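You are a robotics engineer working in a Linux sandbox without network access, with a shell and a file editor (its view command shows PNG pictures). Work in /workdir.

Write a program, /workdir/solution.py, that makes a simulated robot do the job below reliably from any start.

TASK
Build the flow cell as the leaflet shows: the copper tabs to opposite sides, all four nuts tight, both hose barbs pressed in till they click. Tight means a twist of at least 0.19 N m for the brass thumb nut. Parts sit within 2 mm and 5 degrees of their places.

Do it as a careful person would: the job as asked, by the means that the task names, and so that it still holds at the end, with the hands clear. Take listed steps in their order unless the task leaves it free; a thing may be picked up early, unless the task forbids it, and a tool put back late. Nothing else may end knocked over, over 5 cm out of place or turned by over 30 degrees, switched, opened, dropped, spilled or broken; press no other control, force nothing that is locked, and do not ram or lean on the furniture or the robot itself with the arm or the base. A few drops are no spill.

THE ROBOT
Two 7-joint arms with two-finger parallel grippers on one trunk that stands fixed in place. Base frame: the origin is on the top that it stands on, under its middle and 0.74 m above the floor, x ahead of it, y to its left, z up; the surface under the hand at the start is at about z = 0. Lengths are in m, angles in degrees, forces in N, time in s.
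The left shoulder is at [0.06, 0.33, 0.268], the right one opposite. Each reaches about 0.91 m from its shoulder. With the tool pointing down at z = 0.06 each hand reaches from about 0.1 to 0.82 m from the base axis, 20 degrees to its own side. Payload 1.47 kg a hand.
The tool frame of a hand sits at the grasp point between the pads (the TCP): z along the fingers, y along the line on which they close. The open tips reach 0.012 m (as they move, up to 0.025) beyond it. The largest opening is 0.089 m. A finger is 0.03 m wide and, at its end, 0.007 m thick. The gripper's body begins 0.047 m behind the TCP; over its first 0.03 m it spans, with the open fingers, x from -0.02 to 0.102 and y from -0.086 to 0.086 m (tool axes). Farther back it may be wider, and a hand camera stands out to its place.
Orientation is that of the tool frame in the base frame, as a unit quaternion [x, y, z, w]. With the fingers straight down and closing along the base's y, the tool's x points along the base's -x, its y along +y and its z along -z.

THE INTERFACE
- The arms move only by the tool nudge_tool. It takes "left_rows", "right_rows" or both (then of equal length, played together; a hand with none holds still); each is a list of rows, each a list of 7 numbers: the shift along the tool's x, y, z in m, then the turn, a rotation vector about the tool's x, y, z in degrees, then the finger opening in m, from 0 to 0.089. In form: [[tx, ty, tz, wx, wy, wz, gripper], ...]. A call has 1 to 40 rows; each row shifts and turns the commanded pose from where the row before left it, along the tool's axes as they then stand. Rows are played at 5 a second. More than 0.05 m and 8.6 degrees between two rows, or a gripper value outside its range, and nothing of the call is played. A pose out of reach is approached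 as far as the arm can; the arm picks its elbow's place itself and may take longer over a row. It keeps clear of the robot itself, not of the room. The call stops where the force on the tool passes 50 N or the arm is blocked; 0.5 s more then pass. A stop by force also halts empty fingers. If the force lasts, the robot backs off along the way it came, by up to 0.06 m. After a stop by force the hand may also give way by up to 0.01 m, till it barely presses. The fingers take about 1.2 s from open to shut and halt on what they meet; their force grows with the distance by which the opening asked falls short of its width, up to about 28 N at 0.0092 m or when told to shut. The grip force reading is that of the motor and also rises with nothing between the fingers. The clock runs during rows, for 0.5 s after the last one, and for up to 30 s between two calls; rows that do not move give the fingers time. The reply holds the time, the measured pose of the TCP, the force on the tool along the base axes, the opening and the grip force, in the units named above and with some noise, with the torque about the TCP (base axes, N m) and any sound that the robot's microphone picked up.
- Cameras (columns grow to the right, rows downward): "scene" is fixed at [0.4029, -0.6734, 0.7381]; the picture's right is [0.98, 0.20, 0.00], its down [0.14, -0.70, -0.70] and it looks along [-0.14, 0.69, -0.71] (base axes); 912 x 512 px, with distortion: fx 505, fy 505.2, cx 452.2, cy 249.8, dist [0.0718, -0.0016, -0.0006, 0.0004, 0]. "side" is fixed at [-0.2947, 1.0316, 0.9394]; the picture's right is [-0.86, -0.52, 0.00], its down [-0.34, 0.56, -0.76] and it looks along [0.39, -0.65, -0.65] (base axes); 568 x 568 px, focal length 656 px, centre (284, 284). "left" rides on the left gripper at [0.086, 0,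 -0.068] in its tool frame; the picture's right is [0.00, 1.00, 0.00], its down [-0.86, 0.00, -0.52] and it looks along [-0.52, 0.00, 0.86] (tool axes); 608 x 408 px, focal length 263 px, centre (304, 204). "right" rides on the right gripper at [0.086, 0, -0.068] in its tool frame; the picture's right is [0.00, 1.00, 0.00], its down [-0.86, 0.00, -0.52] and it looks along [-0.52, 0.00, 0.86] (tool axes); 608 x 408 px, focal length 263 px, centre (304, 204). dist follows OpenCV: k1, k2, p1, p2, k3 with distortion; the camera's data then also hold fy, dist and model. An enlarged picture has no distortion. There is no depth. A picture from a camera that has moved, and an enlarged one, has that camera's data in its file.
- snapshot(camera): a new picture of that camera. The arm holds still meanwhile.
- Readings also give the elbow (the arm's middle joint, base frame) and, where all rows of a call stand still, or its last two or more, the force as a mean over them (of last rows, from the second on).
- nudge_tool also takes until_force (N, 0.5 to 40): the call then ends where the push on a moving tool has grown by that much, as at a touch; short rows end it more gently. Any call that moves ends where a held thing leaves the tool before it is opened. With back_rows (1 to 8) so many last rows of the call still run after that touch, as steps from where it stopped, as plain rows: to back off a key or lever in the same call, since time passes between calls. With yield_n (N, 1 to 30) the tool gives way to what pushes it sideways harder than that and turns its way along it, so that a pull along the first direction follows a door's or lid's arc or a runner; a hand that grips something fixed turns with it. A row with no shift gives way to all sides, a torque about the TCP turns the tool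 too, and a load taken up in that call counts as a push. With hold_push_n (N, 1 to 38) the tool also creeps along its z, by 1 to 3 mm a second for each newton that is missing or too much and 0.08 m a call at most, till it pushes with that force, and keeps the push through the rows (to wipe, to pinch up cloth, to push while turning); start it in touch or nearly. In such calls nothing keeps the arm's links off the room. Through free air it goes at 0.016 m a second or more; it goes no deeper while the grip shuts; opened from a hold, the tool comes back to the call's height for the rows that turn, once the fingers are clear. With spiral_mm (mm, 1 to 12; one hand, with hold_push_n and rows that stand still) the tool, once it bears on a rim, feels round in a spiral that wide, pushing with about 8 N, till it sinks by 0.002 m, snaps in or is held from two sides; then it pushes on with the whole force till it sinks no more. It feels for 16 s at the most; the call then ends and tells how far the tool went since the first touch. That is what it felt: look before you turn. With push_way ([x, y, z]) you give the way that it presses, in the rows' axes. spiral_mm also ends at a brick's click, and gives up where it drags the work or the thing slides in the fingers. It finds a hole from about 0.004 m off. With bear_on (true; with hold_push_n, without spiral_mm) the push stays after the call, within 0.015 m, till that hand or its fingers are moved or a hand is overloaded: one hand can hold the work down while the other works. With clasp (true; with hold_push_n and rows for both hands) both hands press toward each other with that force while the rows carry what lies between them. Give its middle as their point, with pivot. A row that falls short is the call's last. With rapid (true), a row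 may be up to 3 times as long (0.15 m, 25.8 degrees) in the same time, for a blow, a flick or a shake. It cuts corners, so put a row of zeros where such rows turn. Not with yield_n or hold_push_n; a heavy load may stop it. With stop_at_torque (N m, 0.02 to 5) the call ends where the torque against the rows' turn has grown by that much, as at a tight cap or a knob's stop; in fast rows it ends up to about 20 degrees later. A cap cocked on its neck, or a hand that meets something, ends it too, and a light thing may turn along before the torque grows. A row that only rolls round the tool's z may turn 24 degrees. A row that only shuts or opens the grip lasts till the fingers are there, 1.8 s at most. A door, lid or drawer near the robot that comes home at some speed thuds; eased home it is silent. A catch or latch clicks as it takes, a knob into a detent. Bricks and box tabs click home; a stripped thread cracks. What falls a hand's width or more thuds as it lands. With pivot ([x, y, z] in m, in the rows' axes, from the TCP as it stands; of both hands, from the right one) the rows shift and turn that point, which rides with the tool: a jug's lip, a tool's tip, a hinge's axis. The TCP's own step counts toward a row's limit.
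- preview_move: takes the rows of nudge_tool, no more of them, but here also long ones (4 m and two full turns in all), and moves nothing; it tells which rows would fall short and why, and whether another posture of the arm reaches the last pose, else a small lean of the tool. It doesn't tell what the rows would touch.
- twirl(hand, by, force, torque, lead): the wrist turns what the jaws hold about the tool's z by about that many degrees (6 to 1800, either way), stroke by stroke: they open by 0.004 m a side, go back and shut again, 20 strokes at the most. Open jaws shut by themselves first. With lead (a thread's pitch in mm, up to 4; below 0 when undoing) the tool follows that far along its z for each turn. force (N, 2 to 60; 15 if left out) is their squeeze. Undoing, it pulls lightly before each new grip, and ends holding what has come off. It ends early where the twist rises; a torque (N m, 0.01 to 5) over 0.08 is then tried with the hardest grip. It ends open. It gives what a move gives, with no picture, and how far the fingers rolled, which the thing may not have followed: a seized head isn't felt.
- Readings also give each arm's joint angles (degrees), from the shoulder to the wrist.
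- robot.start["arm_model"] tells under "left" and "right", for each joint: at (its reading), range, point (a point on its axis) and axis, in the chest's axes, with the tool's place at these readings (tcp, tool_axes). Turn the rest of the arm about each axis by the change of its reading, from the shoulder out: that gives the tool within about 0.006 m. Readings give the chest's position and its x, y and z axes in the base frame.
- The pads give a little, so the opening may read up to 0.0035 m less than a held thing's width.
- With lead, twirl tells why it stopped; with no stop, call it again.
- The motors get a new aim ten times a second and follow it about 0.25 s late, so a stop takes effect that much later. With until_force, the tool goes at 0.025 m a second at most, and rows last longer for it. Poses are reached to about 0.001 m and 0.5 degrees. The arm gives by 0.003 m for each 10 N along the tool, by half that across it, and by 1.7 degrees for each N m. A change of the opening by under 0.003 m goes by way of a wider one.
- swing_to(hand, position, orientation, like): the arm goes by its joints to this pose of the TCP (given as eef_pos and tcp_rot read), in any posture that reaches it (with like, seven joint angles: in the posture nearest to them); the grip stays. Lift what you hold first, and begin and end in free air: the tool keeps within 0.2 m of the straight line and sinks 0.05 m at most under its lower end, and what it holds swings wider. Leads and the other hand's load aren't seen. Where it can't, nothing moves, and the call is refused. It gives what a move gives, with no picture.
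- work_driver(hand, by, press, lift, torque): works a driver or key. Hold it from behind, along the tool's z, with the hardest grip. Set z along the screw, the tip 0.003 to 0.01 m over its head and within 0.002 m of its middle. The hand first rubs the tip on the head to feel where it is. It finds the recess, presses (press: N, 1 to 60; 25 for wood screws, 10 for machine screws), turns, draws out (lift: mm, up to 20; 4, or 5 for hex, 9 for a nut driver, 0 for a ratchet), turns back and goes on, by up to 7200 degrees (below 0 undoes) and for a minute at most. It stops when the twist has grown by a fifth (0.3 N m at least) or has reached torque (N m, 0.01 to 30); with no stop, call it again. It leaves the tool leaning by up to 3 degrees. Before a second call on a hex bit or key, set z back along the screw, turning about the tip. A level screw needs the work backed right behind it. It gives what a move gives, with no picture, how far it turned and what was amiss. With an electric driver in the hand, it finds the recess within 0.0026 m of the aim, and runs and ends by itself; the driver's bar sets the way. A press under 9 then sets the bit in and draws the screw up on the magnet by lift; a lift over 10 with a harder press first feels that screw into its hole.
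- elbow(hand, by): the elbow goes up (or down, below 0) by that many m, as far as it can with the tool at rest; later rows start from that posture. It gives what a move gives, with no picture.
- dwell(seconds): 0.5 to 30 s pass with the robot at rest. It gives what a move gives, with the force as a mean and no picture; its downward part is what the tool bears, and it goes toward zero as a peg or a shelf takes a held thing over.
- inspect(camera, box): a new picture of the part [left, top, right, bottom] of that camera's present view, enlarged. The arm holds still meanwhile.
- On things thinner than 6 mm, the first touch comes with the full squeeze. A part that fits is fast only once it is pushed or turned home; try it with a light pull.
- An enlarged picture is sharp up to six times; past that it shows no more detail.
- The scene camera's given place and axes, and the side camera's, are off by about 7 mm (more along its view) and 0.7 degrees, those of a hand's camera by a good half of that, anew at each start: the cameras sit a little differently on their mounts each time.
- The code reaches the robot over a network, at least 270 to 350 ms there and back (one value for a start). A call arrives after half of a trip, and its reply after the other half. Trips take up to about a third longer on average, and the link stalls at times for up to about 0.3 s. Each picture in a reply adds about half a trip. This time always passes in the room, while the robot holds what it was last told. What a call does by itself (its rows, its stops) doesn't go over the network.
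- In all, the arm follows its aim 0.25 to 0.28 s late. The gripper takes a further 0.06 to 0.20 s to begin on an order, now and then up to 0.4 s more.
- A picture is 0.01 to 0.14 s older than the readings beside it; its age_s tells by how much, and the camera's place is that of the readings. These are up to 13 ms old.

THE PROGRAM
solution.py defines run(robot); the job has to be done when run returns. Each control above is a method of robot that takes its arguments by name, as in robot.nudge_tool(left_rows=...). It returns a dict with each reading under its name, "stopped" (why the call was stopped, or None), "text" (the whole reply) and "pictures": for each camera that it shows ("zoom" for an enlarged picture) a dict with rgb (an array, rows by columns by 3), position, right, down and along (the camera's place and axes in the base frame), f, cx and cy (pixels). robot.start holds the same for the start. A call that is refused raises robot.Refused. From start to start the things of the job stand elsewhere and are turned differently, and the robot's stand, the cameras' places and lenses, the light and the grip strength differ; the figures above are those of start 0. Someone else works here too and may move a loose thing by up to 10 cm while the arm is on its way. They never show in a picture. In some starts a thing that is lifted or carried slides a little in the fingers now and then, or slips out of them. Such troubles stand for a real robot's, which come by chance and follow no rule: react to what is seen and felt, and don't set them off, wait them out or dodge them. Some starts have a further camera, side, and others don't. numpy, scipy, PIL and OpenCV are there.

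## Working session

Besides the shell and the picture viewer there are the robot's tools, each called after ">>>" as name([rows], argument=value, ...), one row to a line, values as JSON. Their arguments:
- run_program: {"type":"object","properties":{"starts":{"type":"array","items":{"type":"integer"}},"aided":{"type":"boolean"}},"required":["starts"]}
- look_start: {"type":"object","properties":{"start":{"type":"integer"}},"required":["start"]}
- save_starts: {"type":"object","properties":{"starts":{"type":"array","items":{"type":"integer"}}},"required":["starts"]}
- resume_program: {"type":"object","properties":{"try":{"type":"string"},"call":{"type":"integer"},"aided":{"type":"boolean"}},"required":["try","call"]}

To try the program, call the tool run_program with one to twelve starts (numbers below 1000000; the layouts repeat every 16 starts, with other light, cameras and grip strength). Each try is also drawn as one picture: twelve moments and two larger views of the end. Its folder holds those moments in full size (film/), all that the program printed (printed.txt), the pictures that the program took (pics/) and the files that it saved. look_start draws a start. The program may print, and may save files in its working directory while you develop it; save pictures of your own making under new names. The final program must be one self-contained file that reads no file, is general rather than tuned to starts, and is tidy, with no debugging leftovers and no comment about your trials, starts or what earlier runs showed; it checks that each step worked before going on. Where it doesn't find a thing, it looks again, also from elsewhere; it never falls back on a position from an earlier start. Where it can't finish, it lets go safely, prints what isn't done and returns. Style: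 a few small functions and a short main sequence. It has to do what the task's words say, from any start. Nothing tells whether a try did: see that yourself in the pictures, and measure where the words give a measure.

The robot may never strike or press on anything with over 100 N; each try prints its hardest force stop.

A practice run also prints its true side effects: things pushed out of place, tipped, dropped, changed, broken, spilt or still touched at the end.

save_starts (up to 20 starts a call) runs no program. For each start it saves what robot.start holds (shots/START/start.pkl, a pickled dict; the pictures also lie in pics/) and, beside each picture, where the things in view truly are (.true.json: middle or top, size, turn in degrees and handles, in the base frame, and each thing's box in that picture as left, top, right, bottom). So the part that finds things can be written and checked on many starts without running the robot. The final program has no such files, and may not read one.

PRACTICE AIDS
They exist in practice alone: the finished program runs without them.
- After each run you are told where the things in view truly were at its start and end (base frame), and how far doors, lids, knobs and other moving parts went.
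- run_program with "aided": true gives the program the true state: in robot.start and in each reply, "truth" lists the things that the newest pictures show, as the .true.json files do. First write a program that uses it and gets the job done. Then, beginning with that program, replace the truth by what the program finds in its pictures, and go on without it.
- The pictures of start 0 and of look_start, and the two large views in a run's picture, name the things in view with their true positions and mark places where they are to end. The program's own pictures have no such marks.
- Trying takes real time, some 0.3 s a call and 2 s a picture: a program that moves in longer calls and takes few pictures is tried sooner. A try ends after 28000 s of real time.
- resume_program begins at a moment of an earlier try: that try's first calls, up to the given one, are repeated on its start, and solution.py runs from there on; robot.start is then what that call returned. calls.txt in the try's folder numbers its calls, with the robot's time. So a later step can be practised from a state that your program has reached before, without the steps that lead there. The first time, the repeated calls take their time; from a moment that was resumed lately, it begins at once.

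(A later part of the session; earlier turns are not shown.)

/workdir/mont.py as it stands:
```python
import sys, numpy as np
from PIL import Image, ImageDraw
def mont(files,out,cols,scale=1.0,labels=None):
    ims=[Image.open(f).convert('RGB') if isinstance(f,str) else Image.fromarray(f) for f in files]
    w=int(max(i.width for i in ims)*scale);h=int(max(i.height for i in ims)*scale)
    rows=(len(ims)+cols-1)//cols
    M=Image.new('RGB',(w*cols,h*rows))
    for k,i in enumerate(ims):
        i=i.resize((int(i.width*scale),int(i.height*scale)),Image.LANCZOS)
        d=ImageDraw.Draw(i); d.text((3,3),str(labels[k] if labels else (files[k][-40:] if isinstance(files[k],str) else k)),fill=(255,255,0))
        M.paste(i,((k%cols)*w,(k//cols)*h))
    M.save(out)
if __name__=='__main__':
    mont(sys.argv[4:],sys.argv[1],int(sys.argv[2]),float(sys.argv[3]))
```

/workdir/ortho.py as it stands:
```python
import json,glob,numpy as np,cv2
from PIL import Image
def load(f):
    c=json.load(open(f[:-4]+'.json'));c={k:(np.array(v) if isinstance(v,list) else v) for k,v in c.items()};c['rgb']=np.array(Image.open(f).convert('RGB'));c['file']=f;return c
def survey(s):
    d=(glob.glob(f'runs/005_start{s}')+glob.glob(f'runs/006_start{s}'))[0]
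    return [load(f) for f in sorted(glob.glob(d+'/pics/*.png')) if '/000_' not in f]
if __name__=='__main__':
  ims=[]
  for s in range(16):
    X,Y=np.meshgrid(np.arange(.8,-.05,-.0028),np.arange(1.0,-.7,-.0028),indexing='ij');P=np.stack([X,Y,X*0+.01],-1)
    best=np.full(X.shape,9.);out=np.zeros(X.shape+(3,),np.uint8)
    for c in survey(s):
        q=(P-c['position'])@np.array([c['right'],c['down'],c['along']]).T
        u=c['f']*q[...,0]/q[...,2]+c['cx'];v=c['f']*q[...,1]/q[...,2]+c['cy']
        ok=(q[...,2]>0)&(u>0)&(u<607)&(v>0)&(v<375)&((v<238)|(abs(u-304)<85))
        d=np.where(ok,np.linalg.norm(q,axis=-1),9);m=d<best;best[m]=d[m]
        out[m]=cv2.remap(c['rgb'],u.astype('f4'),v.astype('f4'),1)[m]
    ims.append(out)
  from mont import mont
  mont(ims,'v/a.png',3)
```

```bash
cd /workdir && cat src/e_bench.py
```

```text
# ---------------------------------------------------------------- what is known of the bench

GRIPS = {'collector': (.052, -.002), 'graphite': (.052, .004), 'gasket': (.052, -.002),
         'membrane': (.052, -.0015), 'insulator': (.052, -.001), 'end plate': (.034, .0135),
         'washer': (.016, .001), 'nut': (.0256, .0075), 'barb': (.014, .011)}
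PLAY = .01
WHOLE_BENCH = level((.36, .05), (.42, 1), CELL)


class Thing:
    """A part, with the low things round it that the fingers should avoid."""

    def __init__(self, kind, pose):
        self.kind, self.pose, self.snags = kind, pose, np.zeros((0, 3))

    @property
    def middle(self):
        return self.pose.out(middle(self.kind))

    @property
    def cloud(self):
        return self.pose.out(cloud(self.kind))

    def gap(self, points):
        """How far points are from it, seen from above."""
        return np.linalg.norm(self.cloud[:, :2] - points[..., None, :2], axis=-1).min(-1)


def grasp(kind, spin, lean=0, slide=0):
    """The tool's pose in the frame of a part that it holds."""
    width, height = GRIPS[kind]
    R = down(spin, lean)
    pad = np.array([-.01 * np.sign(np.round(R[2, 0], 3)), 0, tip(width)])
    return Pose([slide, 0, height + .005 * abs(R[2, 0])] - R @ pad, R)


def backed(pose, by):
    return pose @ Pose(-by * Z)


def clearance(pose, prisms, points):
    """How far some prisms that ride on the tool stay from points."""
    near = points[np.linalg.norm((points - pose.p)[:, :2], axis=1) < .26]
    return distance(prisms, pose.into(near)).min(initial=.15)


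def by_cost(items):
    return sorted(items, key=lambda item: item[0])


class Bench:
    """The hands, the things round them, and the ways between these."""

    def __init__(self, robot):
        self.hands, self.able, self.busy = [Hand(robot, 'left'), Hand(robot, 'right')], [], None
        self.base, self.built, self.loose, self.absent, self.wanted = None, [], [], [], []
        self.tall = self.vacant = np.zeros((0, 3))
        self.load, self.held, self.surveys = None, None, 0

    def obstacles(self, but=None):
        things = [thing for thing in (self.base, *self.built, *self.loose) if thing and thing is not but]
        return np.concatenate([self.tall, *[thing.cloud for thing in things]])

    def covers(self, near=None):
        """What stands on the base and may hide things; for a part, the base and its neighbours too."""
        things = self.built + ([self.base, *self.loose] if near else [])
        return [(thing.pose, SOLIDS[thing.kind]) for thing in things
                if not near or thing is not near and apart(thing.pose, near.pose) < .15]

    def move_base(self, pose):
        shift = pose @ self.base.pose.inverse()
        for thing in (self.base, *self.built):
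            thing.pose = shift @ thing.pose

    def plausible(self, kind, pose, but=None):
        """If a thing may lie somewhere: not in a place that something else is known to take."""
        others = [thing for thing in (*self.loose, *self.absent) if thing is not but and thing.kind == kind]
        if any(apart(thing.pose, pose) < (.015 if kind in ROUND else .04) for thing in others):
            return False
        others = [thing for thing in self.loose if thing is not but and kind in ROUND]
        others += [thing for thing in self.built if thing.kind in ROUND and kind in ROUND and thing.pose.p[2] > pose.p[2] - .007]
        others += [self.base] if self.base and pose.p[2] < .02 else []
        return (all(thing.gap(pose.p) > .007 for thing in others)
                and np.linalg.norm(self.tall[:, :2] - pose.p[:2], axis=1).min(initial=1) > .01)

    def park(self, hand):
        bearing = 65 * hand.side
        self.travel(hand, Pose(hand.shoulder + rot('z', bearing) @ [.32, 0, .08], down(bearing + 180)), alone=False)

    def travel(self, hand, goal, *then, alone=True):
        """Takes a hand through free air to goal, in a posture from which it can go on to further poses."""
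        if alone and self.busy is not hand:
            self.park(self.hands[hand is self.hands[0]])
            self.busy = hand
        load, points = self.load, self.obstacles(self.load)
        girth = 80 if load and load.kind not in ROUND else 50
        body = np.r_[gripper(hand.width)[6:], mm(disc(girth, -47, 42 if load else 26))]
        postures = hand.postures((goal, *then)[-1])[0]
        others = [posture for posture in postures if np.abs(posture - postures[0]).max() > 90]
        twisted = not load and len(postures) > 0 and bool(abs(hand.joints[4]) > 100 > abs(postures[0][4]))
        for posture in [None][twisted:] + list(postures[:1]) + others[:1]:
            if posture is not None:
                hand.shift(hand.aim + .05 * Z, hand.tucked(hand.aim))
                with suppress(Trouble):
                    hand.swing(hand.tucked(goal), posture)
            for height in (0, .1, .13, .17, .22, .28, .34):
                route = hand.route(goal, height)
                if len(route) < 5 or min(clearance(pose, body, points) for pose in route[1:-1]) > .01:
                    break
            if hand.can(route[0], *route[-2:0:-4][::-1], goal, *then):
                return hand.shift(*route)
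        raise Trouble(f'the {hand.name} hand finds no way')

    def free(self, hand, pose, width, points, gap):
        """If the gripper has room at a pose."""
        shape = gripper(width)
        posts = [(arm.shoulder, .068 if arm is hand else .13) for arm in self.hands] + [(.268 * Z, .05)]
        return (all(clearance(pose, shape, top + np.arange(-.26, .08, .02)[:, None] * Z) > room for top, room in posts)
                and pose.out(corners(shape[6:]))[:, 2].min() > .02 and clearance(pose, shape, points) > gap)

    def viewpoint(self, hand, target, slant, reach, taken=(), aside=0):
        """A handy tool pose for a look at target, if it can be from another side than those taken."""
        points, found = self.obstacles(), []
        screens = points[(points[:, 2] > target[2] + .025) & (np.linalg.norm(points - target, axis=1) < reach)]
        for yaw in range(0, 360, 20):
            pose = hand.facing(target + rot('z', yaw) @ Y * aside, yaw, slant, reach)
            cost = hand.strain(pose)
            if cost < 3 and self.free(hand, pose, OPEN, points, .02):
                off_line = np.linalg.norm(np.cross(screens - target, unit((pose @ hand.mount).p - target)), axis=1)
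                cost += 2 * (off_line.min(initial=1) < .02) + abs(wrap(pose.yaw - hand.pose.yaw)) / 200
                found.append((cost - min([70] + [abs(wrap(pose.yaw - other.yaw)) for other in taken]) / 15, pose))
        if not found:
            raise Trouble(f'the {hand.name} hand has no place to look from')
        return by_cost(found)[0][1]

    def deliveries(self, hand, thing, held, target, spins=()):
        """The poses that a held part can be given at target, the handiest first, with their cost."""
        points, width, found = self.obstacles(thing), GRIPS[thing.kind][0] + .006, []
        points = points[points[:, 2] > target.p[2] + .004]
        for spin in spins or range(0, 360, 20 if thing.kind in ROUND else 360 if thing.kind == 'collector' else 180):
            pose = target @ Pose(R=rot('z', spin))
            tool = pose @ held.inverse()
            strain = hand.strain(tool, tool + .07 * Z)
            if strain < 4 and self.free(hand, tool + .002 * Z, width, points, .001):
                found.append((strain + 100 * max(.006 - clearance(tool, gripper(width), points), 0), pose))
        return by_cost(found)

    def plans(self, thing, target):
        """Ways to take a thing up, the best first: the hand, and its tool's pose in the thing's frame."""
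        kind, points, width, found = thing.kind, self.obstacles(thing), GRIPS[thing.kind][0] + PLAY, []
        spins = range(0, 360, 15 if kind in ROUND else 180)
        slides = (0, .012, -.012, .024, -.024) if SOLIDS[kind][0, 2] == .044 else (0,)
        for lean, hand in product((0, 15, -15, 30, -30, 45, -45), self.able):
            if found and by_cost(found)[0][0] < abs(lean) / 10:
                break
            delivery = {}
            for spin, slide in product(spins, slides):
                hold = grasp(kind, spin, lean, slide)
                tool = thing.pose @ hold
                cost = abs(lean) / 10 + 60 * abs(slide) + (tool.tilt / 40) ** 2 + .4 * (hand is not self.busy)
                cost += hand.strain(tool, backed(tool, .07))
                if cost > 12 or tool.R[2, 2] > -.6 or not self.free(hand, tool, width, points, -.002):
                    continue
                key = kind in ROUND or (spin, slide)
                if key not in delivery:
                    ways = self.deliveries(hand, thing, hold.inverse(), target) if target else [(0, None)]
                    delivery[key] = ways[0][0] if ways else 5
                gap = clearance(tool, gripper(width), np.r_[points, thing.snags])
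                found.append((cost + delivery[key] + 150 * max(.008 - gap, 0) + 2 * (gap < 0), hand, hold))
        return [plan[1:] for plan in by_cost(found)]
```

```bash
cd /workdir && cat src/f_steps.py
```

```text
# ---------------------------------------------------------------- looking

SWEEPS = {'left': ((90, (.1, .3, .5, .7, .9)), (-90, (.4, .2, 0))), 'right': ((-90, (-.2, -.4, -.6)), (90, (-.3, -.1, .1)))}


def survey(bench):
    """Takes pictures along the whole bench, each time from other places, and maps what is free of it."""
    offset, views = ((.36, 0, 0), (.31, -.06, 0), (.4, .05, 0))[bench.surveys % 3], []
    bench.surveys += 1
    for hand in sorted(bench.hands, key=lambda hand: hand is not bench.busy):
        hand.grip, own = OPEN, []
        for yaw, places in SWEEPS[hand.name]:
            for y in places:
                with suppress(Trouble):
                    bench.travel(hand, hand.facing(offset + y * Y, yaw, 41, .48))
                    own.append(hand.look())
        if own:
            hand.lens.tint = np.median(np.concatenate([view.bench_samples() for view in own]), 0)[:2]
        views += own
    chart(bench, views)
    return views


def chart(bench, views):
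    """Notes where big things stand and where the bench top is vacant."""
    heights = bulky(views, WHOLE_BENCH)
    bench.tall = (WHOLE_BENCH + heights[..., None] * Z)[::4, ::4][heights[::4, ::4] > 0]
    room = cv2.distanceTransform(np.uint8(overlay(views, WHOLE_BENCH, 'bench') > .6), cv2.DIST_L2, 5) * CELL
    bench.vacant = WHOLE_BENCH[::8, ::8][room[::8, ::8] > .06]


def calibrate(bench, hand):
    """Looks at the base from several sides: tells where it is, and how the hand's camera sits."""
    views, places, pose = [], [], bench.base.pose
    for slant, reach, aside in ((36, .22, .07), (48, .25, 0), (36, .22, -.07), (26, .2, 0), (40, .21, 0)):
        with suppress(Trouble):
            places.append(bench.viewpoint(hand, pose.p + .04 * Z, slant, reach, places, aside))
    if len(places) < 4:
        return
    for place in sorted(places, key=lambda place: wrap(place.yaw - hand.bearing(place))):
        with suppress(Trouble):
            bench.travel(hand, place)
            views.append(hand.look(bench.base.cloud))
    for reaches in ((.01, .008, .006, .005, .004), (.004, .003, .003, .002), FINE, FINE):
        pose, share = fit('base', pose, views, FLAT, reaches, lens=hand.lens)
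    note('calibrated', hand.name, len(views), pose, share, hand.lens.error.p * 1e3, np.degrees(turn_of(hand.lens.error.R)) * 10)  #D
    dump('calib', views=views, start=bench.base.pose)  #D
    if share > .6 and len(views) > 3:
        bench.base.pose = pose
        bench.able.append(hand)
    else:
        hand.lens.error = Pose()


def find_base(bench):
    """Finds the base, with its x axis to the robot's left, and calibrates the cameras on it."""
    for _ in range(3):
        views = survey(bench)
        bench.base = None
        for pose in [pose for _, pose in spot('base', views, WHOLE_BENCH, (0,)) if bench.plausible('base', pose)][:2]:
            bench.base = Thing('base', pose)
            for hand in sorted(bench.hands, key=lambda hand: hand is not bench.busy):
                calibrate(bench, hand)
            if bench.able:
                return views
    raise Trouble('the base is not found')


def list_parts(bench, views):
    """Lists the parts that are still wanted where the views show them."""
    chart(bench, views)
    bench.loose = []
    for kind in sorted(set(bench.wanted), key=lambda kind: (kind in ROUND, kind)):
        found = spot(kind, views, WHOLE_BENCH)
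        for cost, pose in by_cost([(-score * (1 if apart(pose, bench.base.pose) < .65 else .4), pose) for score, pose in found]):
            if sum(thing.kind == kind for thing in bench.loose) < bench.wanted.count(kind) and bench.plausible(kind, pose):
                bench.loose.append(Thing(kind, pose))
                note('listed', kind, pose, -cost)  #D


def measure(bench, thing, target=None):
    """Looks at a thing from two sides, follows it if it was moved, and fits its pose."""
    plans = bench.plans(thing, target)
    hand = plans[0][0] if plans else min(bench.able, key=lambda hand: abs(apart(Pose(hand.shoulder), thing.pose) - .4))
    hand.grip, places, wide, close = OPEN, [], [], []
    heights = np.arange(0, .1 if thing.pose.p[2] > .018 + .005 else .02, .013)
    grid, expected = level(thing.middle[:2], (.16, .16), CELL), thing.pose
    for _ in range(2):
        places.append(bench.viewpoint(hand, thing.middle, 42, .27, places))
        bench.travel(hand, places[-1])
        wide.append(hand.look())
        found = [(score * (3 * apart(pose, expected) - 1), pose) for score, pose in spot(thing.kind, wide, grid, heights)
                 if bench.plausible(thing.kind, pose, thing)]
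        note('sighted', thing.kind, by_cost(found)[:3])  #D
        thing.pose = by_cost(found)[0][1] if found else expected
        close.append(hand.look(thing.cloud))
    dump(thing.kind, wide=wide, close=close, rough=thing.pose, expected=expected, covers=bench.covers(thing))  #D
    kinds = ('washer', 'barb') if thing.kind in ('washer', 'barb') else (thing.kind,)
    fits = [(*estimate(kind, thing.pose, wide, close, bench.covers(thing)), kind) for kind in kinds]
    pose, share, kind = max(fits, key=lambda item: item[1])
    note('measured', fits)  #D
    for view in close: sketch(kind, view, [(kind, pose)], bench.covers(thing))  #D
    if not found or share < .35:
        bench.loose.remove(thing)
        bench.absent.append(Thing(thing.kind, expected))
        raise Trouble('it is not where it seemed to be')
    thing.pose, thing.snags = pose, np.r_[thing.snags, clutter(wide, kind, pose)]
    if kind != thing.kind:
        thing.kind = kind
        raise Trouble(f'it is a {kind}')
    return close


def sight_cell(bench, hand, thing):
    """Measures the base anew, and a part on or over it; tells how well that part was made out."""
    view = hand.look(np.r_[thing.cloud, bench.base.cloud])
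    covers = [(other.pose, SOLIDS[other.kind]) for other in bench.built if other is not thing]
    base, seen = fit('base', bench.base.pose, [view], FLAT, (.004, .003) + FINE, covers=covers + [(thing.pose, SOLIDS[thing.kind])])
    dump('cell', view=view, base=bench.base.pose, kind=thing.kind, pose=thing.pose, covers=covers)  #D
    if seen > .45:
        bench.move_base(base)
    covers = bench.covers(thing)
    pose = fit(thing.kind, thing.pose, [view], FREE / 10, (.004, .003, .003), covers=covers)[0]
    pose, share = fit(thing.kind, pose, [view], FREE / 10, covers=covers)
    note('cell', thing.kind, bench.base.pose.inverse() @ pose, share, 'moved', np.linalg.norm(pose.p - thing.pose.p) * 1e3, 'base', base, seen)  #D
    sketch('cell' + thing.kind, view, [(thing.kind, pose), ('base', base)])  #D
    if seen <= .45:
        raise Trouble('the base is not made out')
    if share > .5:
        thing.pose = levelled(Pose(pose.p, pose.R))
    return share > .5


# ---------------------------------------------------------------- handling

def lower(hand, goal, force=4):
    """Goes to goal by touch, the last of the way slowly; tells how far before it the hand was stopped."""
    if np.linalg.norm(goal.p - hand.aim.p) < .008 or not hand.move(backed(goal, .005), step=.004, until_force=force):
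        hand.move(goal, step=.001, until_force=force)
    return (goal.p - hand.pose.p) @ goal.R[:, 2]


def rise(hand, height):
    hand.shift(hand.aim + .01 * Z, step=.005)
    hand.shift(hand.aim + max(.02, height - hand.aim.p[2]) * Z)


def take(bench, thing, target, views):
    """Grips a measured thing and lifts it."""
    kind, width = thing.kind, GRIPS[thing.kind][0]
    for hand, hold in bench.plans(thing, target)[:5]:
        hand.grip = width + PLAY
        note('plan', hand.name, hold, thing.pose @ hold)  #D
        with suppress(Trouble):
            bench.travel(hand, backed(thing.pose @ hold, .075), thing.pose @ hold)
            break
    else:
        raise Trouble('no hand gets at it')
    view = hand.look(thing.cloud)
    pose, share = fit(kind, thing.pose, [view], FREE / 30, covers=bench.covers(thing))
    note('hover', pose, share)  #D
    sketch('hover' + kind, view, [(kind, pose)], bench.covers(thing))  #D
    if share < .4 or apart(pose, thing.pose) > .003:
        raise Trouble('it has moved')
    tool = thing.pose @ hold
    hand.shift(backed(tool, .024))
    early = lower(hand, tool)
    note('early', early * 1e3)  #D
    if early > .0035:
        thing.snags = np.r_[thing.snags, hand.pose.out([(0, side * (width / 2 + .008), tip(width) - .003) for side in (1, -1)])]
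        raise Trouble('the fingers meet something beside it')
    if early > .001:
        hand.move(backed(hand.aim, .0005))
    hand.set_grip(0)
    if abs(hand.width - width) > .004:
        hand.set_grip(width + PLAY)
        raise Trouble('the fingers missed it')
    bench.load, bench.held = thing, Pose(hand.pose.into(thing.pose.p) * [1, 0, 1], hold.R.T)
    hand.shift(backed(hand.aim, .01), step=.005)
    hand.shift(hand.aim + .025 * Z)


def release(bench, hand, height):
    """Lets go of the load and takes the hand up."""
    bench.load.pose, width = hand.pose @ bench.held, GRIPS[bench.load.kind][0]
    bench.load.snags, bench.load = np.zeros((0, 3)), None
    hand.set_grip(width + .006)
    hand.shift(backed(hand.aim, .012), step=.005)
    hand.shift(hand.aim + max(.04, height - hand.aim.p[2]) * Z)


def set_down(bench):
    """Puts the load on a vacant piece of the bench, near the base."""
    hand, thing, found = bench.busy, bench.load, []
    places = bench.vacant
    for other in bench.loose:
        places = places[other.gap(places) > .06] if other is not thing else places
    cost = np.linalg.norm(places - bench.base.pose.p, axis=1) + .5 * np.linalg.norm(places - hand.pose.p, axis=1)
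    cost += 3 * sum(np.maximum(.28 - np.linalg.norm((places - arm.shoulder)[:, :2], axis=1), 0) for arm in bench.hands)
    cost += 3 * np.maximum(.22 - places[:, 0], 0) + 3 * np.maximum(places[:, 0] - bench.base.pose.p[0] - .12, 0)
    for i in np.argsort(cost)[:40:2]:
        ways = bench.deliveries(hand, thing, bench.held, Pose(places[i]), range(0, 360, 30))
        found += [(5 * cost[i] + way, pose) for way, pose in ways[:1]]
    if not found:
        raise Trouble('there is no room to put it down')
    tool = by_cost(found)[0][1] @ bench.held.inverse()
    note('set down', by_cost(found)[0])  #D
    bench.travel(hand, tool + .04 * Z, tool)
    lower(hand, tool + -.003 * Z)
    release(bench, hand, 0)


def insert(bench, seat, entry):
    """Brings the load over its pins or its hole, lines it up by sight and lowers it by touch."""
    hand, thing = bench.busy, bench.load

    def tool(height, offset=(0, 0)):
        return bench.base.pose @ Pose([*(seat.p[:2] + offset), height], seat.R) @ bench.held.inverse()

    def height():
        return (hand.pose @ bench.held).p[2]

    def line_up():
        thing.pose = hand.pose @ bench.held
        if hand.width < GRIPS[thing.kind][0] - .006 or not sight_cell(bench, hand, thing):
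            raise Trouble('it is no longer well held')
        bench.held = hand.pose.inverse() @ thing.pose

    bench.travel(hand, tool(.112), tool(seat.p[2]))
    line_up()
    for offset in np.array([(0, 0), (0, 0), (1, 0), (-1, 0), (0, 1), (0, -1)]) * .0008:
        if hand.move(tool(entry + .006), step=.01, until_force=6) and height() > entry + .008:
            raise Trouble('something is in the way')
        line_up()
        for _ in range(3):
            hand.move(tool(entry + .002, offset))
            if apart(hand.pose, tool(entry, offset)) < .0005:
                break
        hand.move(tool(entry - .005, offset), step=.001, until_force=8)
        note('entry', bench.base.pose.inverse() @ hand.pose @ bench.held, offset * 1e3)  #D
        if height() < entry - .0035:
            break
    else:
        raise Trouble('it does not go in')
    if height() - seat.p[2] > .009:
        hand.move(tool(seat.p[2] + .005), step=.003, until_force=10)
    for force in (8, 14, 22) if thing.kind == 'barb' else (5,):
        hand.move(tool(seat.p[2] - .002 - force / 4000), step=.001, until_force=force)
        if hand.clicked:
            break
    note('seated', bench.base.pose.inverse() @ hand.pose @ bench.held, hand.clicked)  #D
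    if height() > seat.p[2] + (.001 if thing.kind == 'barb' and not hand.clicked else .005):
        raise Trouble('it does not go down')
    release(bench, hand, .15)
    thing.pose = bench.base.pose @ seat


def in_place(bench, thing, seat):
    """If a measured thing sits where it belongs."""
    pose = bench.base.pose.inverse() @ thing.pose
    turn = abs(wrap(pose.yaw - seat.yaw))
    turn = 0 if thing.kind in ROUND else turn if thing.kind == 'collector' else min(turn, 180 - turn)
    return apart(pose, seat) < .002 and abs(pose.p[2] - seat.p[2]) < .0018 and pose.tilt < 5 and turn < 4


def recover(bench):
    """After a mishap: puts down what is still held, and gets the hand clear."""
    hand, thing = bench.busy, bench.load
    if thing:
        with suppress(Trouble):
            hand.set_grip(0)
            if hand.width > .004:
                rise(hand, hand.aim.p[2] + (.112 - (hand.pose @ bench.held).p[2]) * (bench.base.gap(hand.pose.p) < .03))
                return set_down(bench)
        if bench.load:
            with suppress(Trouble):
                if hand.width > .004:
                    lower(hand, hand.aim + -(hand.pose @ bench.held).p[2] * Z)
                release(bench, hand, .15)
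            bench.load, thing.pose = None, Pose([*thing.pose.p[:2], .035], rot('z', thing.pose.yaw))
    elif hand.pose.p[2] < .13:
        with suppress(Trouble):
            hand.shift(backed(hand.aim, .03), step=.01)
            rise(hand, .12)


def persist(bench, what, step, *arguments):
    """Repeats a step till it has worked."""
    for _ in range(8):
        try:
            if step(bench, *arguments):
                return
        except Trouble as trouble:
            print(f'{what}: {trouble}')
            note('TROUBLE', what, trouble)  #D
            recover(bench)
    raise Trouble(f'{what} did not work')


def uncover(bench, thing):
    """Lays a graphite plate flat on the bench if it lies on other things."""
    if thing in bench.loose:
        views = measure(bench, thing)
        if thing.pose.tilt > 5 or thing.pose.p[2] > .005:
            take(bench, thing, None, views)
            set_down(bench)
            bench.stale = True
    return True


def install(bench, kind, seat, entry):
    """One try at fetching a part and putting it in its place."""
    if not any(thing.kind == kind for thing in bench.loose):
        list_parts(bench, survey(bench))
    thing = max(bench.loose, key=lambda thing: (thing.kind == kind, thing.pose.p[2] > .023), default=None)
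    if not thing or thing.kind != kind:
        raise Trouble('none is in sight')
    note('====', kind, thing.pose)  #D
    views = measure(bench, thing, bench.base.pose @ seat)
    if not in_place(bench, thing, seat):
        take(bench, thing, bench.base.pose @ seat, views)
        ways = bench.deliveries(bench.busy, thing, bench.held, bench.base.pose @ seat)
        if not ways:
            return set_down(bench)
        insert(bench, bench.base.pose.inverse() @ ways[0][1], entry)
        if not sight_cell(bench, bench.busy, thing) or not in_place(bench, thing, seat):
            raise Trouble('it is not seen in its place')
    thing.pose = bench.base.pose @ seat
    bench.loose.remove(thing)
    bench.wanted.remove(kind)
    bench.built.append(thing)
    return True


def screw(bench, nut, torque):
    """Turns a nut down till its twist reaches torque; notes how far it still went."""
    ways, points = [], bench.obstacles(nut)
    for hand in bench.able:
        holds = [grasp('nut', spin) for spin in range(0, 360, 30)]
        strains = [min(hand.strain(nut.pose @ hold), 6) for hold in holds]
        ways += [(strain + 2 * np.mean(strains) + .5 * (hand is not bench.busy), hand, hold) for strain, hold in zip(strains, holds)
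                 if bench.free(hand, nut.pose @ hold + .002 * Z, .036, points, 0)]
    if not ways:
        raise Trouble('no hand gets at it')
    _, hand, hold = by_cost(ways)[0]
    hand.grip, nut.rolled = .036, 0
    bench.travel(hand, nut.pose @ hold + .03 * Z, nut.pose @ hold)
    for _ in range(5):
        stud = bench.base.pose.into(nut.pose.p)
        sight_cell(bench, hand, nut)
        nut.pose = bench.base.pose @ Pose([*stud[:2], np.clip(nut.pose.p[2], .0822, .089)])
        if lower(hand, Pose((nut.pose @ hold).p, rot('z', hand.pose.yaw - 180) @ down(0))) > .003:
            raise Trouble('the fingers do not get round it')
        reply = hand.call('twirl', hand=hand.name, by=1500, lead=1, force=15, torque=torque)
        hand.grip, nut.rolled = .036, nut.rolled + reply['fingers rolled']
        nut.pose.p[2] = max(nut.pose.p[2] - reply['fingers rolled'] / 360e3, .0825)
        if reply['stopped']:
            break
    rise(hand, .15)
    if 'twist' not in str(reply['stopped']) or nut.pose.p[2] > .0845:
        raise Trouble(f'it is not down ({reply["stopped"]})')
    return True
```

```bash
cd /workdir && cat src/g_main.py dbg.py build.py lg.sh dev.py
```

```text
# ---------------------------------------------------------------- the job

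def seat(height, place=(0, 0), yaw=0):
    return Pose(np.array([*place, height]) / 1000, rot('z', yaw))


PLATES = [('collector', seat(19), .069), ('graphite', seat(22), .069), ('gasket', seat(34), .069),
          ('membrane', seat(36.5), .069), ('gasket', seat(40.5), .069), ('graphite', seat(43), .069),
          ('collector', seat(55, yaw=180), .069), ('insulator', seat(58), .069), ('end plate', seat(63), .0945)]
WASHERS = [('washer', seat(75, stud), .0945) for stud in STUDS]
NUTS = [('nut', seat(88.6, stud), .0945) for stud in STUDS]
BARBS = [('barb', seat(80.5, port), .089) for port in PORTS]
SNUG, TIGHT = .05, .25


def prepare(bench):
    """Finds the base and the parts, and takes the graphite plates off what they may cover."""
    list_parts(bench, find_base(bench))
    bench.stale = False
    for thing in [thing for thing in bench.loose if thing.kind == 'graphite']:
        persist(bench, 'uncovering the parts', uncover, thing)
    if bench.stale:
        list_parts(bench, survey(bench))


def tighten(bench):
    """Runs the nuts down, then tightens them crosswise till none turns any more."""
    nuts = [thing for thing in bench.built if thing.kind == 'nut']
    for torque in (SNUG, TIGHT, TIGHT, TIGHT, TIGHT):
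        for nut in nuts:
            persist(bench, 'turning a nut', screw, nut, torque)
        if torque == TIGHT and max(nut.rolled for nut in nuts) < 45:
            break


def put_in(bench, parts):
    for part in parts:
        persist(bench, f'putting in the {part[0]}', install, *part)


def run(robot):
    robot = Logged(robot)  #D
    bench, tight = Bench(robot), False
    bench.wanted = [kind for kind, _, _ in PLATES + WASHERS + NUTS + BARBS]
    try:
        prepare(bench)
        put_in(bench, PLATES + WASHERS + NUTS)
        tighten(bench)
        tight = True
        put_in(bench, BARBS)
        print('The flow cell is built.')
    except Trouble as trouble:
        print(f'Stopped: {trouble}. Not put in: {", ".join(bench.wanted)}.' + ' The nuts are not tight.' * (not tight))
    for hand in bench.hands:
        with suppress(Trouble):
            bench.park(hand)
import time as _time, pickle as _pickle, base64 as _b64
np.set_printoptions(precision=1,suppress=True,linewidth=220)
_S={'n':0,'t':0,'k':0}
def _f(x):
    if isinstance(x,Pose): return '(%.1f %.1f %.1f y%.1f t%.1f)'%(*(x.p*1e3),x.yaw,x.tilt)
    if isinstance(x,(float,np.floating)): return '%.3f'%x
    if isinstance(x,(list,tuple)): return '['+' '.join(map(_f,x))+']'
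    return str(x)
def note(*a):
    with open('log.txt','a') as f: f.write('%d %.0fs '%(_S['n'],_S['t'])+' '.join(map(_f,a))+'\n')
def sketch(tag,view,things,covers=()):
    im=view.rgb.copy()
    for kind,pose in things:
        for u,v in view.project(pose.out(visible_edges(kind,pose,view,covers)[0]))+.5: im[int(v),int(u)]=(0,255,0)
    _S['k']+=1;cv2.imwrite('k%03d_%d_%s.jpg'%(_S['k'],_S['n'],tag.replace(' ','')),im[...,::-1])
def _plain(x):
    if isinstance(x,View): return ('V',cv2.imencode('.png',x.rgb)[1],_plain(x.told),_plain(x.lens.error),x.lens.tint,x.f,x.centre,_plain(x.fingers))
    if isinstance(x,Pose): return ('P',x.p,x.R)
    if isinstance(x,(list,tuple)): return [_plain(y) for y in x]
    return x
def dump(tag,**kw):
    _pickle.dump({k:_plain(v) for k,v in kw.items()},open('d%04d_%s.pkl'%(_S['n'],tag.replace(' ','')),'wb'))
def keep(name,state):
    _pickle.dump(state,open('state_%d_%s.pkl'%(_S['n'],name),'wb'))
class Logged:
    def __init__(s,r): s._r=r;s.start=r.start;s.Refused=r.Refused
    def __getattr__(s,name):
        def call(**kw):
            _S['n']+=1
            try: r=getattr(s._r,name)(**kw)
            except s._r.Refused as e: note('  REFUSED',name,str(e)[:300]);raise
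            _S['t']=r.get('time',_S['t'])
            if name in('snapshot','inspect','preview_move'): return r
            h=kw.get('hand') or ('left' if 'left_rows' in kw else 'right' if 'right_rows' in kw else _S.get('h','left'));_S['h']=h
            opts={k:v for k,v in kw.items() if k not in('left_rows','right_rows','hand','position','orientation','like')}
            extra={k:(str(v).replace('the force on the tool changed by as much as was asked','FORCE').split('; the commanded')[0] if k=='stopped' else v) for k,v in r.items() if not k.startswith(('left_','right_','chest')) and k not in('text','truth','pictures','time') and 'allow' not in k and v is not None}
            note('   ',h[0],name[:5],len(kw.get(h+'_rows',())),opts or '',Pose(r[h+'_eef_pos'],Rotation.from_quat(r[h+'_tcp_rot']).as_matrix()),'F',np.array(r[h+'_ft_force']),'w%.1f/%.0f'%(r[h+'_gripper_width']*1e3,r[h+'_gripper_force']),'J',np.round(r[h+'_joint angles']).astype(int).tolist() if name=='swing_to' or len(kw.get(h+'_rows',()))>4 else '',extra or '',r['text'][-500:] if name=='twirl' and 0 else '')
            return r
        return call

def fixstart(robot):
    """After a resume robot.start is only a reply: add what the true start holds."""
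    st=dict(robot.start);robot.start=st
    for h in('left','right'):
        r=robot._r.snapshot(camera=h);st['pictures']=dict(st.get('pictures') or {},**r['pictures'])
    if 'left_eef_pos' not in st: st.update({k:v for k,v in robot._r.dwell(seconds=.5).items() if k!='pictures'});_S['n']+=1
    st.setdefault('arm_model',{h:dict(point=[[.06,y,0]],range=[[-175.0, 175.0], [-116.0, 118.0], [-175.0, 175.0], [-3.0, 181.0], [-175.0, 175.0], [-95.0, 178.0], [-175.0, 175.0]]) for h,y in(('left',.33),('right',-.33))});_S['n']+=2
import sys,glob,re
parts=[open(f).read().rstrip('\n')+'\n' for f in sorted(glob.glob('/workdir/src/[a-z]_*.py'))]
s='\n\n'.join(parts)
if sys.argv[1:]==['final']:
    s=''.join(l for l in s.splitlines(True) if not l.rstrip().endswith('#D'))
else:
    s+='\n\n'+open('/workdir/dbg.py').read()
    for f in sys.argv[1:]: s+='\n'+open(f).read()
compile(s,'solution.py','exec')
open('/workdir/solution.py','w').write(s)
# short log of a try: lg.sh DIR
grep -v -E "^[0-9]+ [0-9]+s     . nudge [0-9]+  [^{]*$" $1/log.txt | grep -v -E "until_force': [0-9]+\} [^{]*$" | sed -E "s/stopped in row/STOP/g; s/\((left|right) hand\): the force on the tool changed.*//; s/ \(left hand\)': .*//; s/, 'STOP.*//; s/J \[[^]]*\] \{/{/" | cut -c1-${2:-200}
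import glob,json,os
for _f in sorted(glob.glob('/workdir/src/[a-f]_*.py')): exec(compile(open(_f).read(),_f,'exec'))
from ortho import load
from mont import mont
np.set_printoptions(precision=2,suppress=True,linewidth=200)
def draw(view,things,covers=(),scale=1,crop=None):
    im=cv2.resize(view.rgb,None,fx=scale,fy=scale,interpolation=cv2.INTER_CUBIC)
    for kind,pose in things:
        e=visible_edges(kind,pose,view,covers)
        for u,v in (view.project(pose.out(e[0]))+.5)*scale: im[int(v),int(u)]=(0,255,0)
    if crop: h,w=im.shape[:2]; im=im[h//2-crop:h//2+crop,w//2-crop:w//2+crop]
    return im
def show(p): return '%s yaw %.2f tilt %.2f'%(p.p*1000,p.yaw,p.tilt)
import pickle
def views_of(s):
    d=glob.glob(f'/workdir/runs/02[01]_start{s}/survey.pkl')[0];lens={'left':Lens(),'right':Lens()};out=[]
    for name,yaw,y,rgb,p,R,f,c,hp,hR,w in pickle.load(open(d,'rb')):
        v=View(dict(right=R[:,0],down=R[:,1],along=R[:,2],position=p,f=f,cx=c[0]+.5,cy=c[1]+.5,rgb=rgb),lens[name],[(Pose(hp,hR),fingers(w))])
        v.name,v.yaw,v.y=name,yaw,y;out.append(v)
    return out
def tinted(s):
    vs=views_of(s)
    for name in('left','right'):
        own=[v for v in vs if v.name==name]
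        own[0].lens.tint=np.median(np.concatenate([v.bench_samples() for v in own]),0)[:2]
    return vs
K={'curre':'collector','graph':'graphite','gaske':'gasket','membr':'membrane','insul':'insulator','end p':'end plate','sprin':'washer','brass':'nut'}
def _rich(x):
    if isinstance(x,tuple) and x[0]=='P': return Pose(x[1],x[2])
    if isinstance(x,tuple) and x[0]=='V':
        _,png,told,err,tint,f,c,fing=x;told=_rich(told);l=Lens();l.error=_rich(err);l.tint=tint;R=told.R
        return View(dict(right=R[:,0],down=R[:,1],along=R[:,2],position=told.p,f=f,cx=c[0]+.5,cy=c[1]+.5,rgb=cv2.imdecode(png,-1)),l,_rich(fing))
    if isinstance(x,list): return [_rich(y) for y in x]
    return x
def undump(f): return {k:_rich(v) for k,v in pickle.load(open(f,'rb')).items()}
def note(*a): pass
def sketch(*a): pass
def dump(*a,**k): pass
```

```bash
cd /workdir && python3 build.py && git add -A src build.py dbg.py dev.py >/dev/null 2>&1; git commit -qm "pipeline" 2>&1 | tail -1
```

```text
bash: line 92: git: command not found
```

>>> run_program(starts=[0,3,5,11])

```text
start 0: the program ran to its end; ended at 1279 s after 732 calls; force stops 0; side effects: none; picture: runs/022_start0/film.png
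truly, at the start (base frame, m): current collector middle [0.458, 0.421, 0.016], turned -2.0 degrees; graphite plate middle [0.34, 0.547, 0.006], turned 158.0 degrees; gasket middle [0.438, 0.251, 0.015], turned -2.0 degrees; membrane frame middle [0.179, 0.512, 0.016], turned 13.0 degrees; gasket middle [0.237, 0.264, 0.015], turned 13.0 degrees; graphite plate middle [0.595, 0.442, 0.006], turned -164.0 degrees; current collector middle [0.456, 0.336, 0.016], turned -2.0 degrees; insulator plate middle [0.198, 0.429, 0.017], turned 13.0 degrees; end plate middle [0.155, -0.167, 0.013], turned 130.0 degrees; spring washer middle [0.467, 0.172, 0.004], turned -32.0 degrees; spring washer middle [0.488, 0.011, 0.004], turned -104.0 degrees; spring washer middle [0.493, -0.073, 0.004], turned -111.0 degrees; spring washer middle [0.25, -0.038, 0.004], turned -32.0 degrees; brass thumb nut middle [0.413, 0.136, 0.007], turned 14.0 degrees; brass thumb nut middle [0.354, 0.204, 0.007], turned -172.0 degrees; brass thumb nut middle [0.423, 0.084, 0.007], turned 14.0 degrees
truly, at the end (base frame, m): current collector middle [0.31, 0.095, 0.021], turned 90.0 degrees; graphite plate middle [0.31, 0.08, 0.049], turned -90.0 degrees; gasket middle [0.31, 0.08, 0.041], turned -90.0 degrees; membrane frame middle [0.31, 0.08, 0.038], turned 90.0 degrees; gasket middle [0.31, 0.08, 0.035], turned 90.0 degrees; graphite plate middle [0.31, 0.08, 0.028], turned 90.0 degrees; current collector middle [0.31, 0.065, 0.056], turned -90.0 degrees; insulator plate middle [0.31, 0.08, 0.06], turned -90.0 degrees; end plate middle [0.155, -0.167, 0.013], turned 130.0 degrees; spring washer middle [0.467, 0.172, 0.004], turned -32.0 degrees; spring washer middle [0.488, 0.011, 0.004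], turned -104.0 degrees; spring washer middle [0.493, -0.073, 0.004], turned -111.0 degrees; spring washer middle [0.25, -0.038, 0.004], turned -32.0 degrees; brass thumb nut middle [0.413, 0.136, 0.007], turned 14.0 degrees; brass thumb nut middle [0.354, 0.204, 0.007], turned -172.0 degrees; brass thumb nut middle [0.423, 0.084, 0.007], turned 14.0 degrees
putting in the end plate: it is not where it seemed to be
putting in the end plate: it is not where it seemed to be
putting in the end plate: it is not where it seemed to be
putting in the end plate: it is not where it seemed to be
putting in the end plate: it is not where it seemed to be
putting in the end plate: it is not where it seemed to be
putting in the end plate: it is not where it seemed to be
putting in the end plate: it is not where it seemed to be
Stopped: putting in the end plate did not work. Not put in: end plate, washer, washer, washer, washer, nut, nut, nut, nut, barb, barb. The nuts are not tight.

start 3: the program ran to its end; ended at 888 s after 506 calls; force stops 2, the hardest at 60 N; side effects: none; picture: runs/022_start3/film.png
truly, at the start (base frame, m): current collector middle [0.403, 0.184, 0.016], turned 3.0 degrees; graphite plate middle [0.429, -0.109, 0.006], turned 95.0 degrees; gasket middle [0.396, 0.014, 0.015], turned 3.0 degrees; membrane frame middle [0.19, 0.216, 0.016], turned -3.0 degrees; gasket middle [0.175, -0.039, 0.015], turned -3.0 degrees; graphite plate middle [0.56, 0.191, 0.006], turned 111.0 degrees; current collector middle [0.407, 0.099, 0.016], turned 3.0 degrees; insulator plate middle [0.185, 0.131, 0.017], turned -3.0 degrees; end plate middle [0.153, -0.181, 0.013], turned 76.0 degrees; spring washer middle [0.442, -0.197, 0.004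], turned 145.0 degrees; spring washer middle [0.264, -0.433, 0.004], turned 142.0 degrees; spring washer middle [0.147, -0.477, 0.004], turned 166.0 degrees; spring washer middle [0.261, -0.351, 0.004], turned -114.0 degrees; brass thumb nut middle [0.54, -0.456, 0.007], turned 132.0 degrees; brass thumb nut middle [0.416, -0.539, 0.007], turned -135.0 degrees; brass thumb nut middle [0.219, -0.452, 0.007], turned -146.0 degrees
truly, at the end (base frame, m): current collector middle [0.31, -0.105, 0.021], turned 90.0 degrees; graphite plate middle [0.31, -0.12, 0.049], turned -90.0 degrees; gasket middle [0.31, -0.12, 0.041], turned -90.0 degrees; membrane frame middle [0.31, -0.12, 0.038], turned 90.0 degrees; gasket middle [0.31, -0.12, 0.035], turned 90.0 degrees; graphite plate middle [0.31, -0.12, 0.028], turned -90.0 degrees; current collector middle [0.31, -0.135, 0.056], turned -90.0 degrees; insulator plate middle [0.31, -0.12, 0.06], turned 90.0 degrees; end plate middle [0.153, -0.181, 0.013], turned 76.0 degrees; spring washer middle [0.442, -0.197, 0.004], turned 145.0 degrees; spring washer middle [0.264, -0.433, 0.004], turned 142.0 degrees; spring washer middle [0.147, -0.477, 0.004], turned 166.0 degrees; spring washer middle [0.261, -0.351, 0.004], turned -114.0 degrees; brass thumb nut middle [0.54, -0.456, 0.007], turned 132.0 degrees; brass thumb nut middle [0.416, -0.539, 0.007], turned -135.0 degrees; brass thumb nut middle [0.219, -0.452, 0.007], turned -146.0 degrees
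putting in the graphite: the left hand was stopped in row 13 (left hand): the force on the tool passed its limit at 60 N (the readings are from after the stop); the commanded pose is now the measured one
putting in the graphite: the left hand was stopped in row 5 (left hand): the force on the tool passed its limit at 52 N (the readings are from after the stop); the commanded pose is now the measured one
putting in the end plate: no hand gets at it
putting in the end plate: no hand gets at it
putting in the end plate: no hand gets at it
putting in the end plate: no hand gets at it
putting in the end plate: no hand gets at it
putting in the end plate: no hand gets at it
putting in the end plate: no hand gets at it
putting in the end plate: no hand gets at it
Stopped: putting in the end plate did not work. Not put in: end plate, washer, washer, washer, washer, nut, nut, nut, nut, barb, barb. The nuts are not tight.

start 5: the program ran to its end; ended at 1366 s after 751 calls; force stops 0; side effects: none; picture: runs/022_start5/film.png
truly, at the start (base frame, m): current collector middle [0.421, 0.533, 0.016], turned -3.0 degrees; graphite plate middle [0.42, 0.387, 0.023], turned 91.0 degrees; gasket middle [0.4, 0.36, 0.015], turned -5.0 degrees; membrane frame middle [0.28, 0.58, 0.016], turned -4.0 degrees; gasket middle [0.263, 0.326, 0.015], turned -4.0 degrees; graphite plate middle [0.176, 0.631, 0.006], turned 91.0 degrees; current collector middle [0.416, 0.456, 0.016], turned 3.0 degrees; insulator plate middle [0.274, 0.495, 0.017], turned -4.0 degrees; end plate middle [0.113, 0.142, 0.013], turned 57.0 degrees; spring washer middle [0.217, 0.203, 0.004], turned -112.0 degrees; spring washer middle [0.407, -0.142, 0.015], turned -87.0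 degrees; spring washer middle [0.548, -0.064, 0.004], turned 112.0 degrees; spring washer middle [0.31, -0.094, 0.004], turned -117.0 degrees; brass thumb nut middle [0.399, 0.202, 0.007], turned -61.0 degrees; brass thumb nut middle [0.421, 0.145, 0.007], turned 66.0 degrees; brass thumb nut middle [0.441, -0.254, 0.007], turned 114.0 degrees
truly, at the end (base frame, m): current collector middle [0.373, 0.267, 0.021], turned 108.0 degrees; graphite plate middle [0.378, 0.253, 0.049], turned -72.0 degrees; gasket middle [0.378, 0.253, 0.035], turned 108.0 degrees; membrane frame middle [0.378, 0.253, 0.038], turned -72.0 degrees; gasket middle [0.378, 0.253, 0.041], turned -72.0 degrees; graphite plate middle [0.378, 0.252, 0.028], turned -72.0 degrees; current collector middle [0.382, 0.239, 0.056], turned -72.0 degrees; insulator plate middle [0.378, 0.253, 0.06], turned -72.0 degrees; end plate middle [0.235, -0.069, 0.013], turned -30.0 degrees; spring washer middle [0.217, 0.203, 0.004], turned -112.0 degrees; spring washer middle [0.407, -0.142, 0.015], turned -87.0 degrees; spring washer middle [0.548, -0.064, 0.004], turned 112.0 degrees; spring washer middle [0.311, -0.095, 0.004], turned -117.0 degrees; brass thumb nut middle [0.456, 0.23, 0.007], turned -171.0 degrees; brass thumb nut middle [0.421, 0.145, 0.007], turned 66.0 degrees; brass thumb nut middle [0.441, -0.254, 0.007], turned 114.0 degrees
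uncovering the parts: the left hand was stopped in row 10 (left hand): the held thing left the tool; the commanded pose is now the measured one
putting in the graphite: the left hand was stopped in row 19 (left hand): the held thing left the tool; the commanded pose is now the measured one
putting in the gasket: the right hand was stopped in row 6 (right hand): the held thing left the tool; the commanded pose is now the measured one
putting in the end plate: it is not seen in its place
putting in the end plate: the base is not made out
putting in the end plate: the base is not made out
putting in the end plate: the base is not made out
putting in the end plate: the base is not made out
putting in the end plate: the base is not made out
putting in the end plate: the base is not made out
putting in the end plate: the base is not made out
Stopped: putting in the end plate did not work. Not put in: end plate, washer, washer, washer, washer, nut, nut, nut, nut, barb, barb. The nuts are not tight.

start 11: the program ran to its end; ended at 1020 s after 591 calls; force stops 1, the hardest at 50 N; side effects: none; picture: runs/022_start11/film.png
truly, at the start (base frame, m): current collector middle [0.432, 0.343, 0.016], turned -9.0 degrees; graphite plate middle [0.43, -0.023, 0.006], turned -11.0 degrees; gasket middle [0.391, 0.178, 0.015], turned -9.0 degrees; membrane frame middle [0.199, 0.41, 0.016], turned 10.0 degrees; gasket middle [0.245, 0.159, 0.015], turned 10.0 degrees; graphite plate middle [0.298, 0.466, 0.006], turned 96.0 degrees; current collector middle [0.419, 0.259, 0.016], turned -9.0 degrees; insulator plate middle [0.214, 0.326, 0.017], turned 10.0 degrees; end plate middle [0.285, -0.236, 0.013], turned -77.0 degrees; spring washer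 middle [0.269, -0.345, 0.004], turned 68.0 degrees; spring washer middle [0.406, -0.091, 0.004], turned -100.0 degrees; spring washer middle [0.553, -0.358, 0.004], turned 99.0 degrees; spring washer middle [0.46, -0.11, 0.004], turned 20.0 degrees; brass thumb nut middle [0.393, -0.435, 0.007], turned 23.0 degrees; brass thumb nut middle [0.208, -0.451, 0.007], turned -140.0 degrees; brass thumb nut middle [0.381, -0.162, 0.018], turned 19.0 degrees
truly, at the end (base frame, m): current collector middle [0.24, -0.052, 0.056], turned -82.0 degrees; graphite plate middle [0.238, -0.038, 0.049], turned 98.0 degrees; gasket middle [0.238, -0.037, 0.041], turned -81.0 degrees; membrane frame middle [0.238, -0.037, 0.038], turned -82.0 degrees; gasket middle [0.238, -0.037, 0.035], turned 98.0 degrees; graphite plate middle [0.238, -0.037, 0.028], turned 98.0 degrees; current collector middle [0.236, -0.022, 0.021], turned 98.0 degrees; insulator plate middle [0.238, -0.037, 0.06], turned 98.0 degrees; end plate middle [0.442, 0.065, 0.013], turned 120.0 degrees; spring washer middle [0.269, -0.345, 0.004], turned 68.0 degrees; spring washer middle [0.406, -0.091, 0.004], turned -100.0 degrees; spring washer middle [0.553, -0.358, 0.004], turned 99.0 degrees; spring washer middle [0.46, -0.11, 0.004], turned 20.0 degrees; brass thumb nut middle [0.393, -0.435, 0.007], turned 23.0 degrees; brass thumb nut middle [0.208, -0.451, 0.007], turned -140.0 degrees; brass thumb nut middle [0.381, -0.162, 0.018], turned 19.0 degrees
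putting in the end plate: the fingers missed it
putting in the end plate: it is not seen in its place
putting in the end plate: it does not go down
putting in the end plate: the right hand was stopped in row 29 (right hand): the force on the tool passed its limit at 50 N (the readings are from after the stop); the commanded pose is now the measured one
putting in the end plate: the base is not made out
putting in the end plate: the base is not made out
putting in the end plate: the base is not made out
putting in the end plate: the base is not made out
Stopped: putting in the end plate did not work. Not put in: end plate, washer, washer, washer, washer, nut, nut, nut, nut, barb, barb. The nuts are not tight.
```

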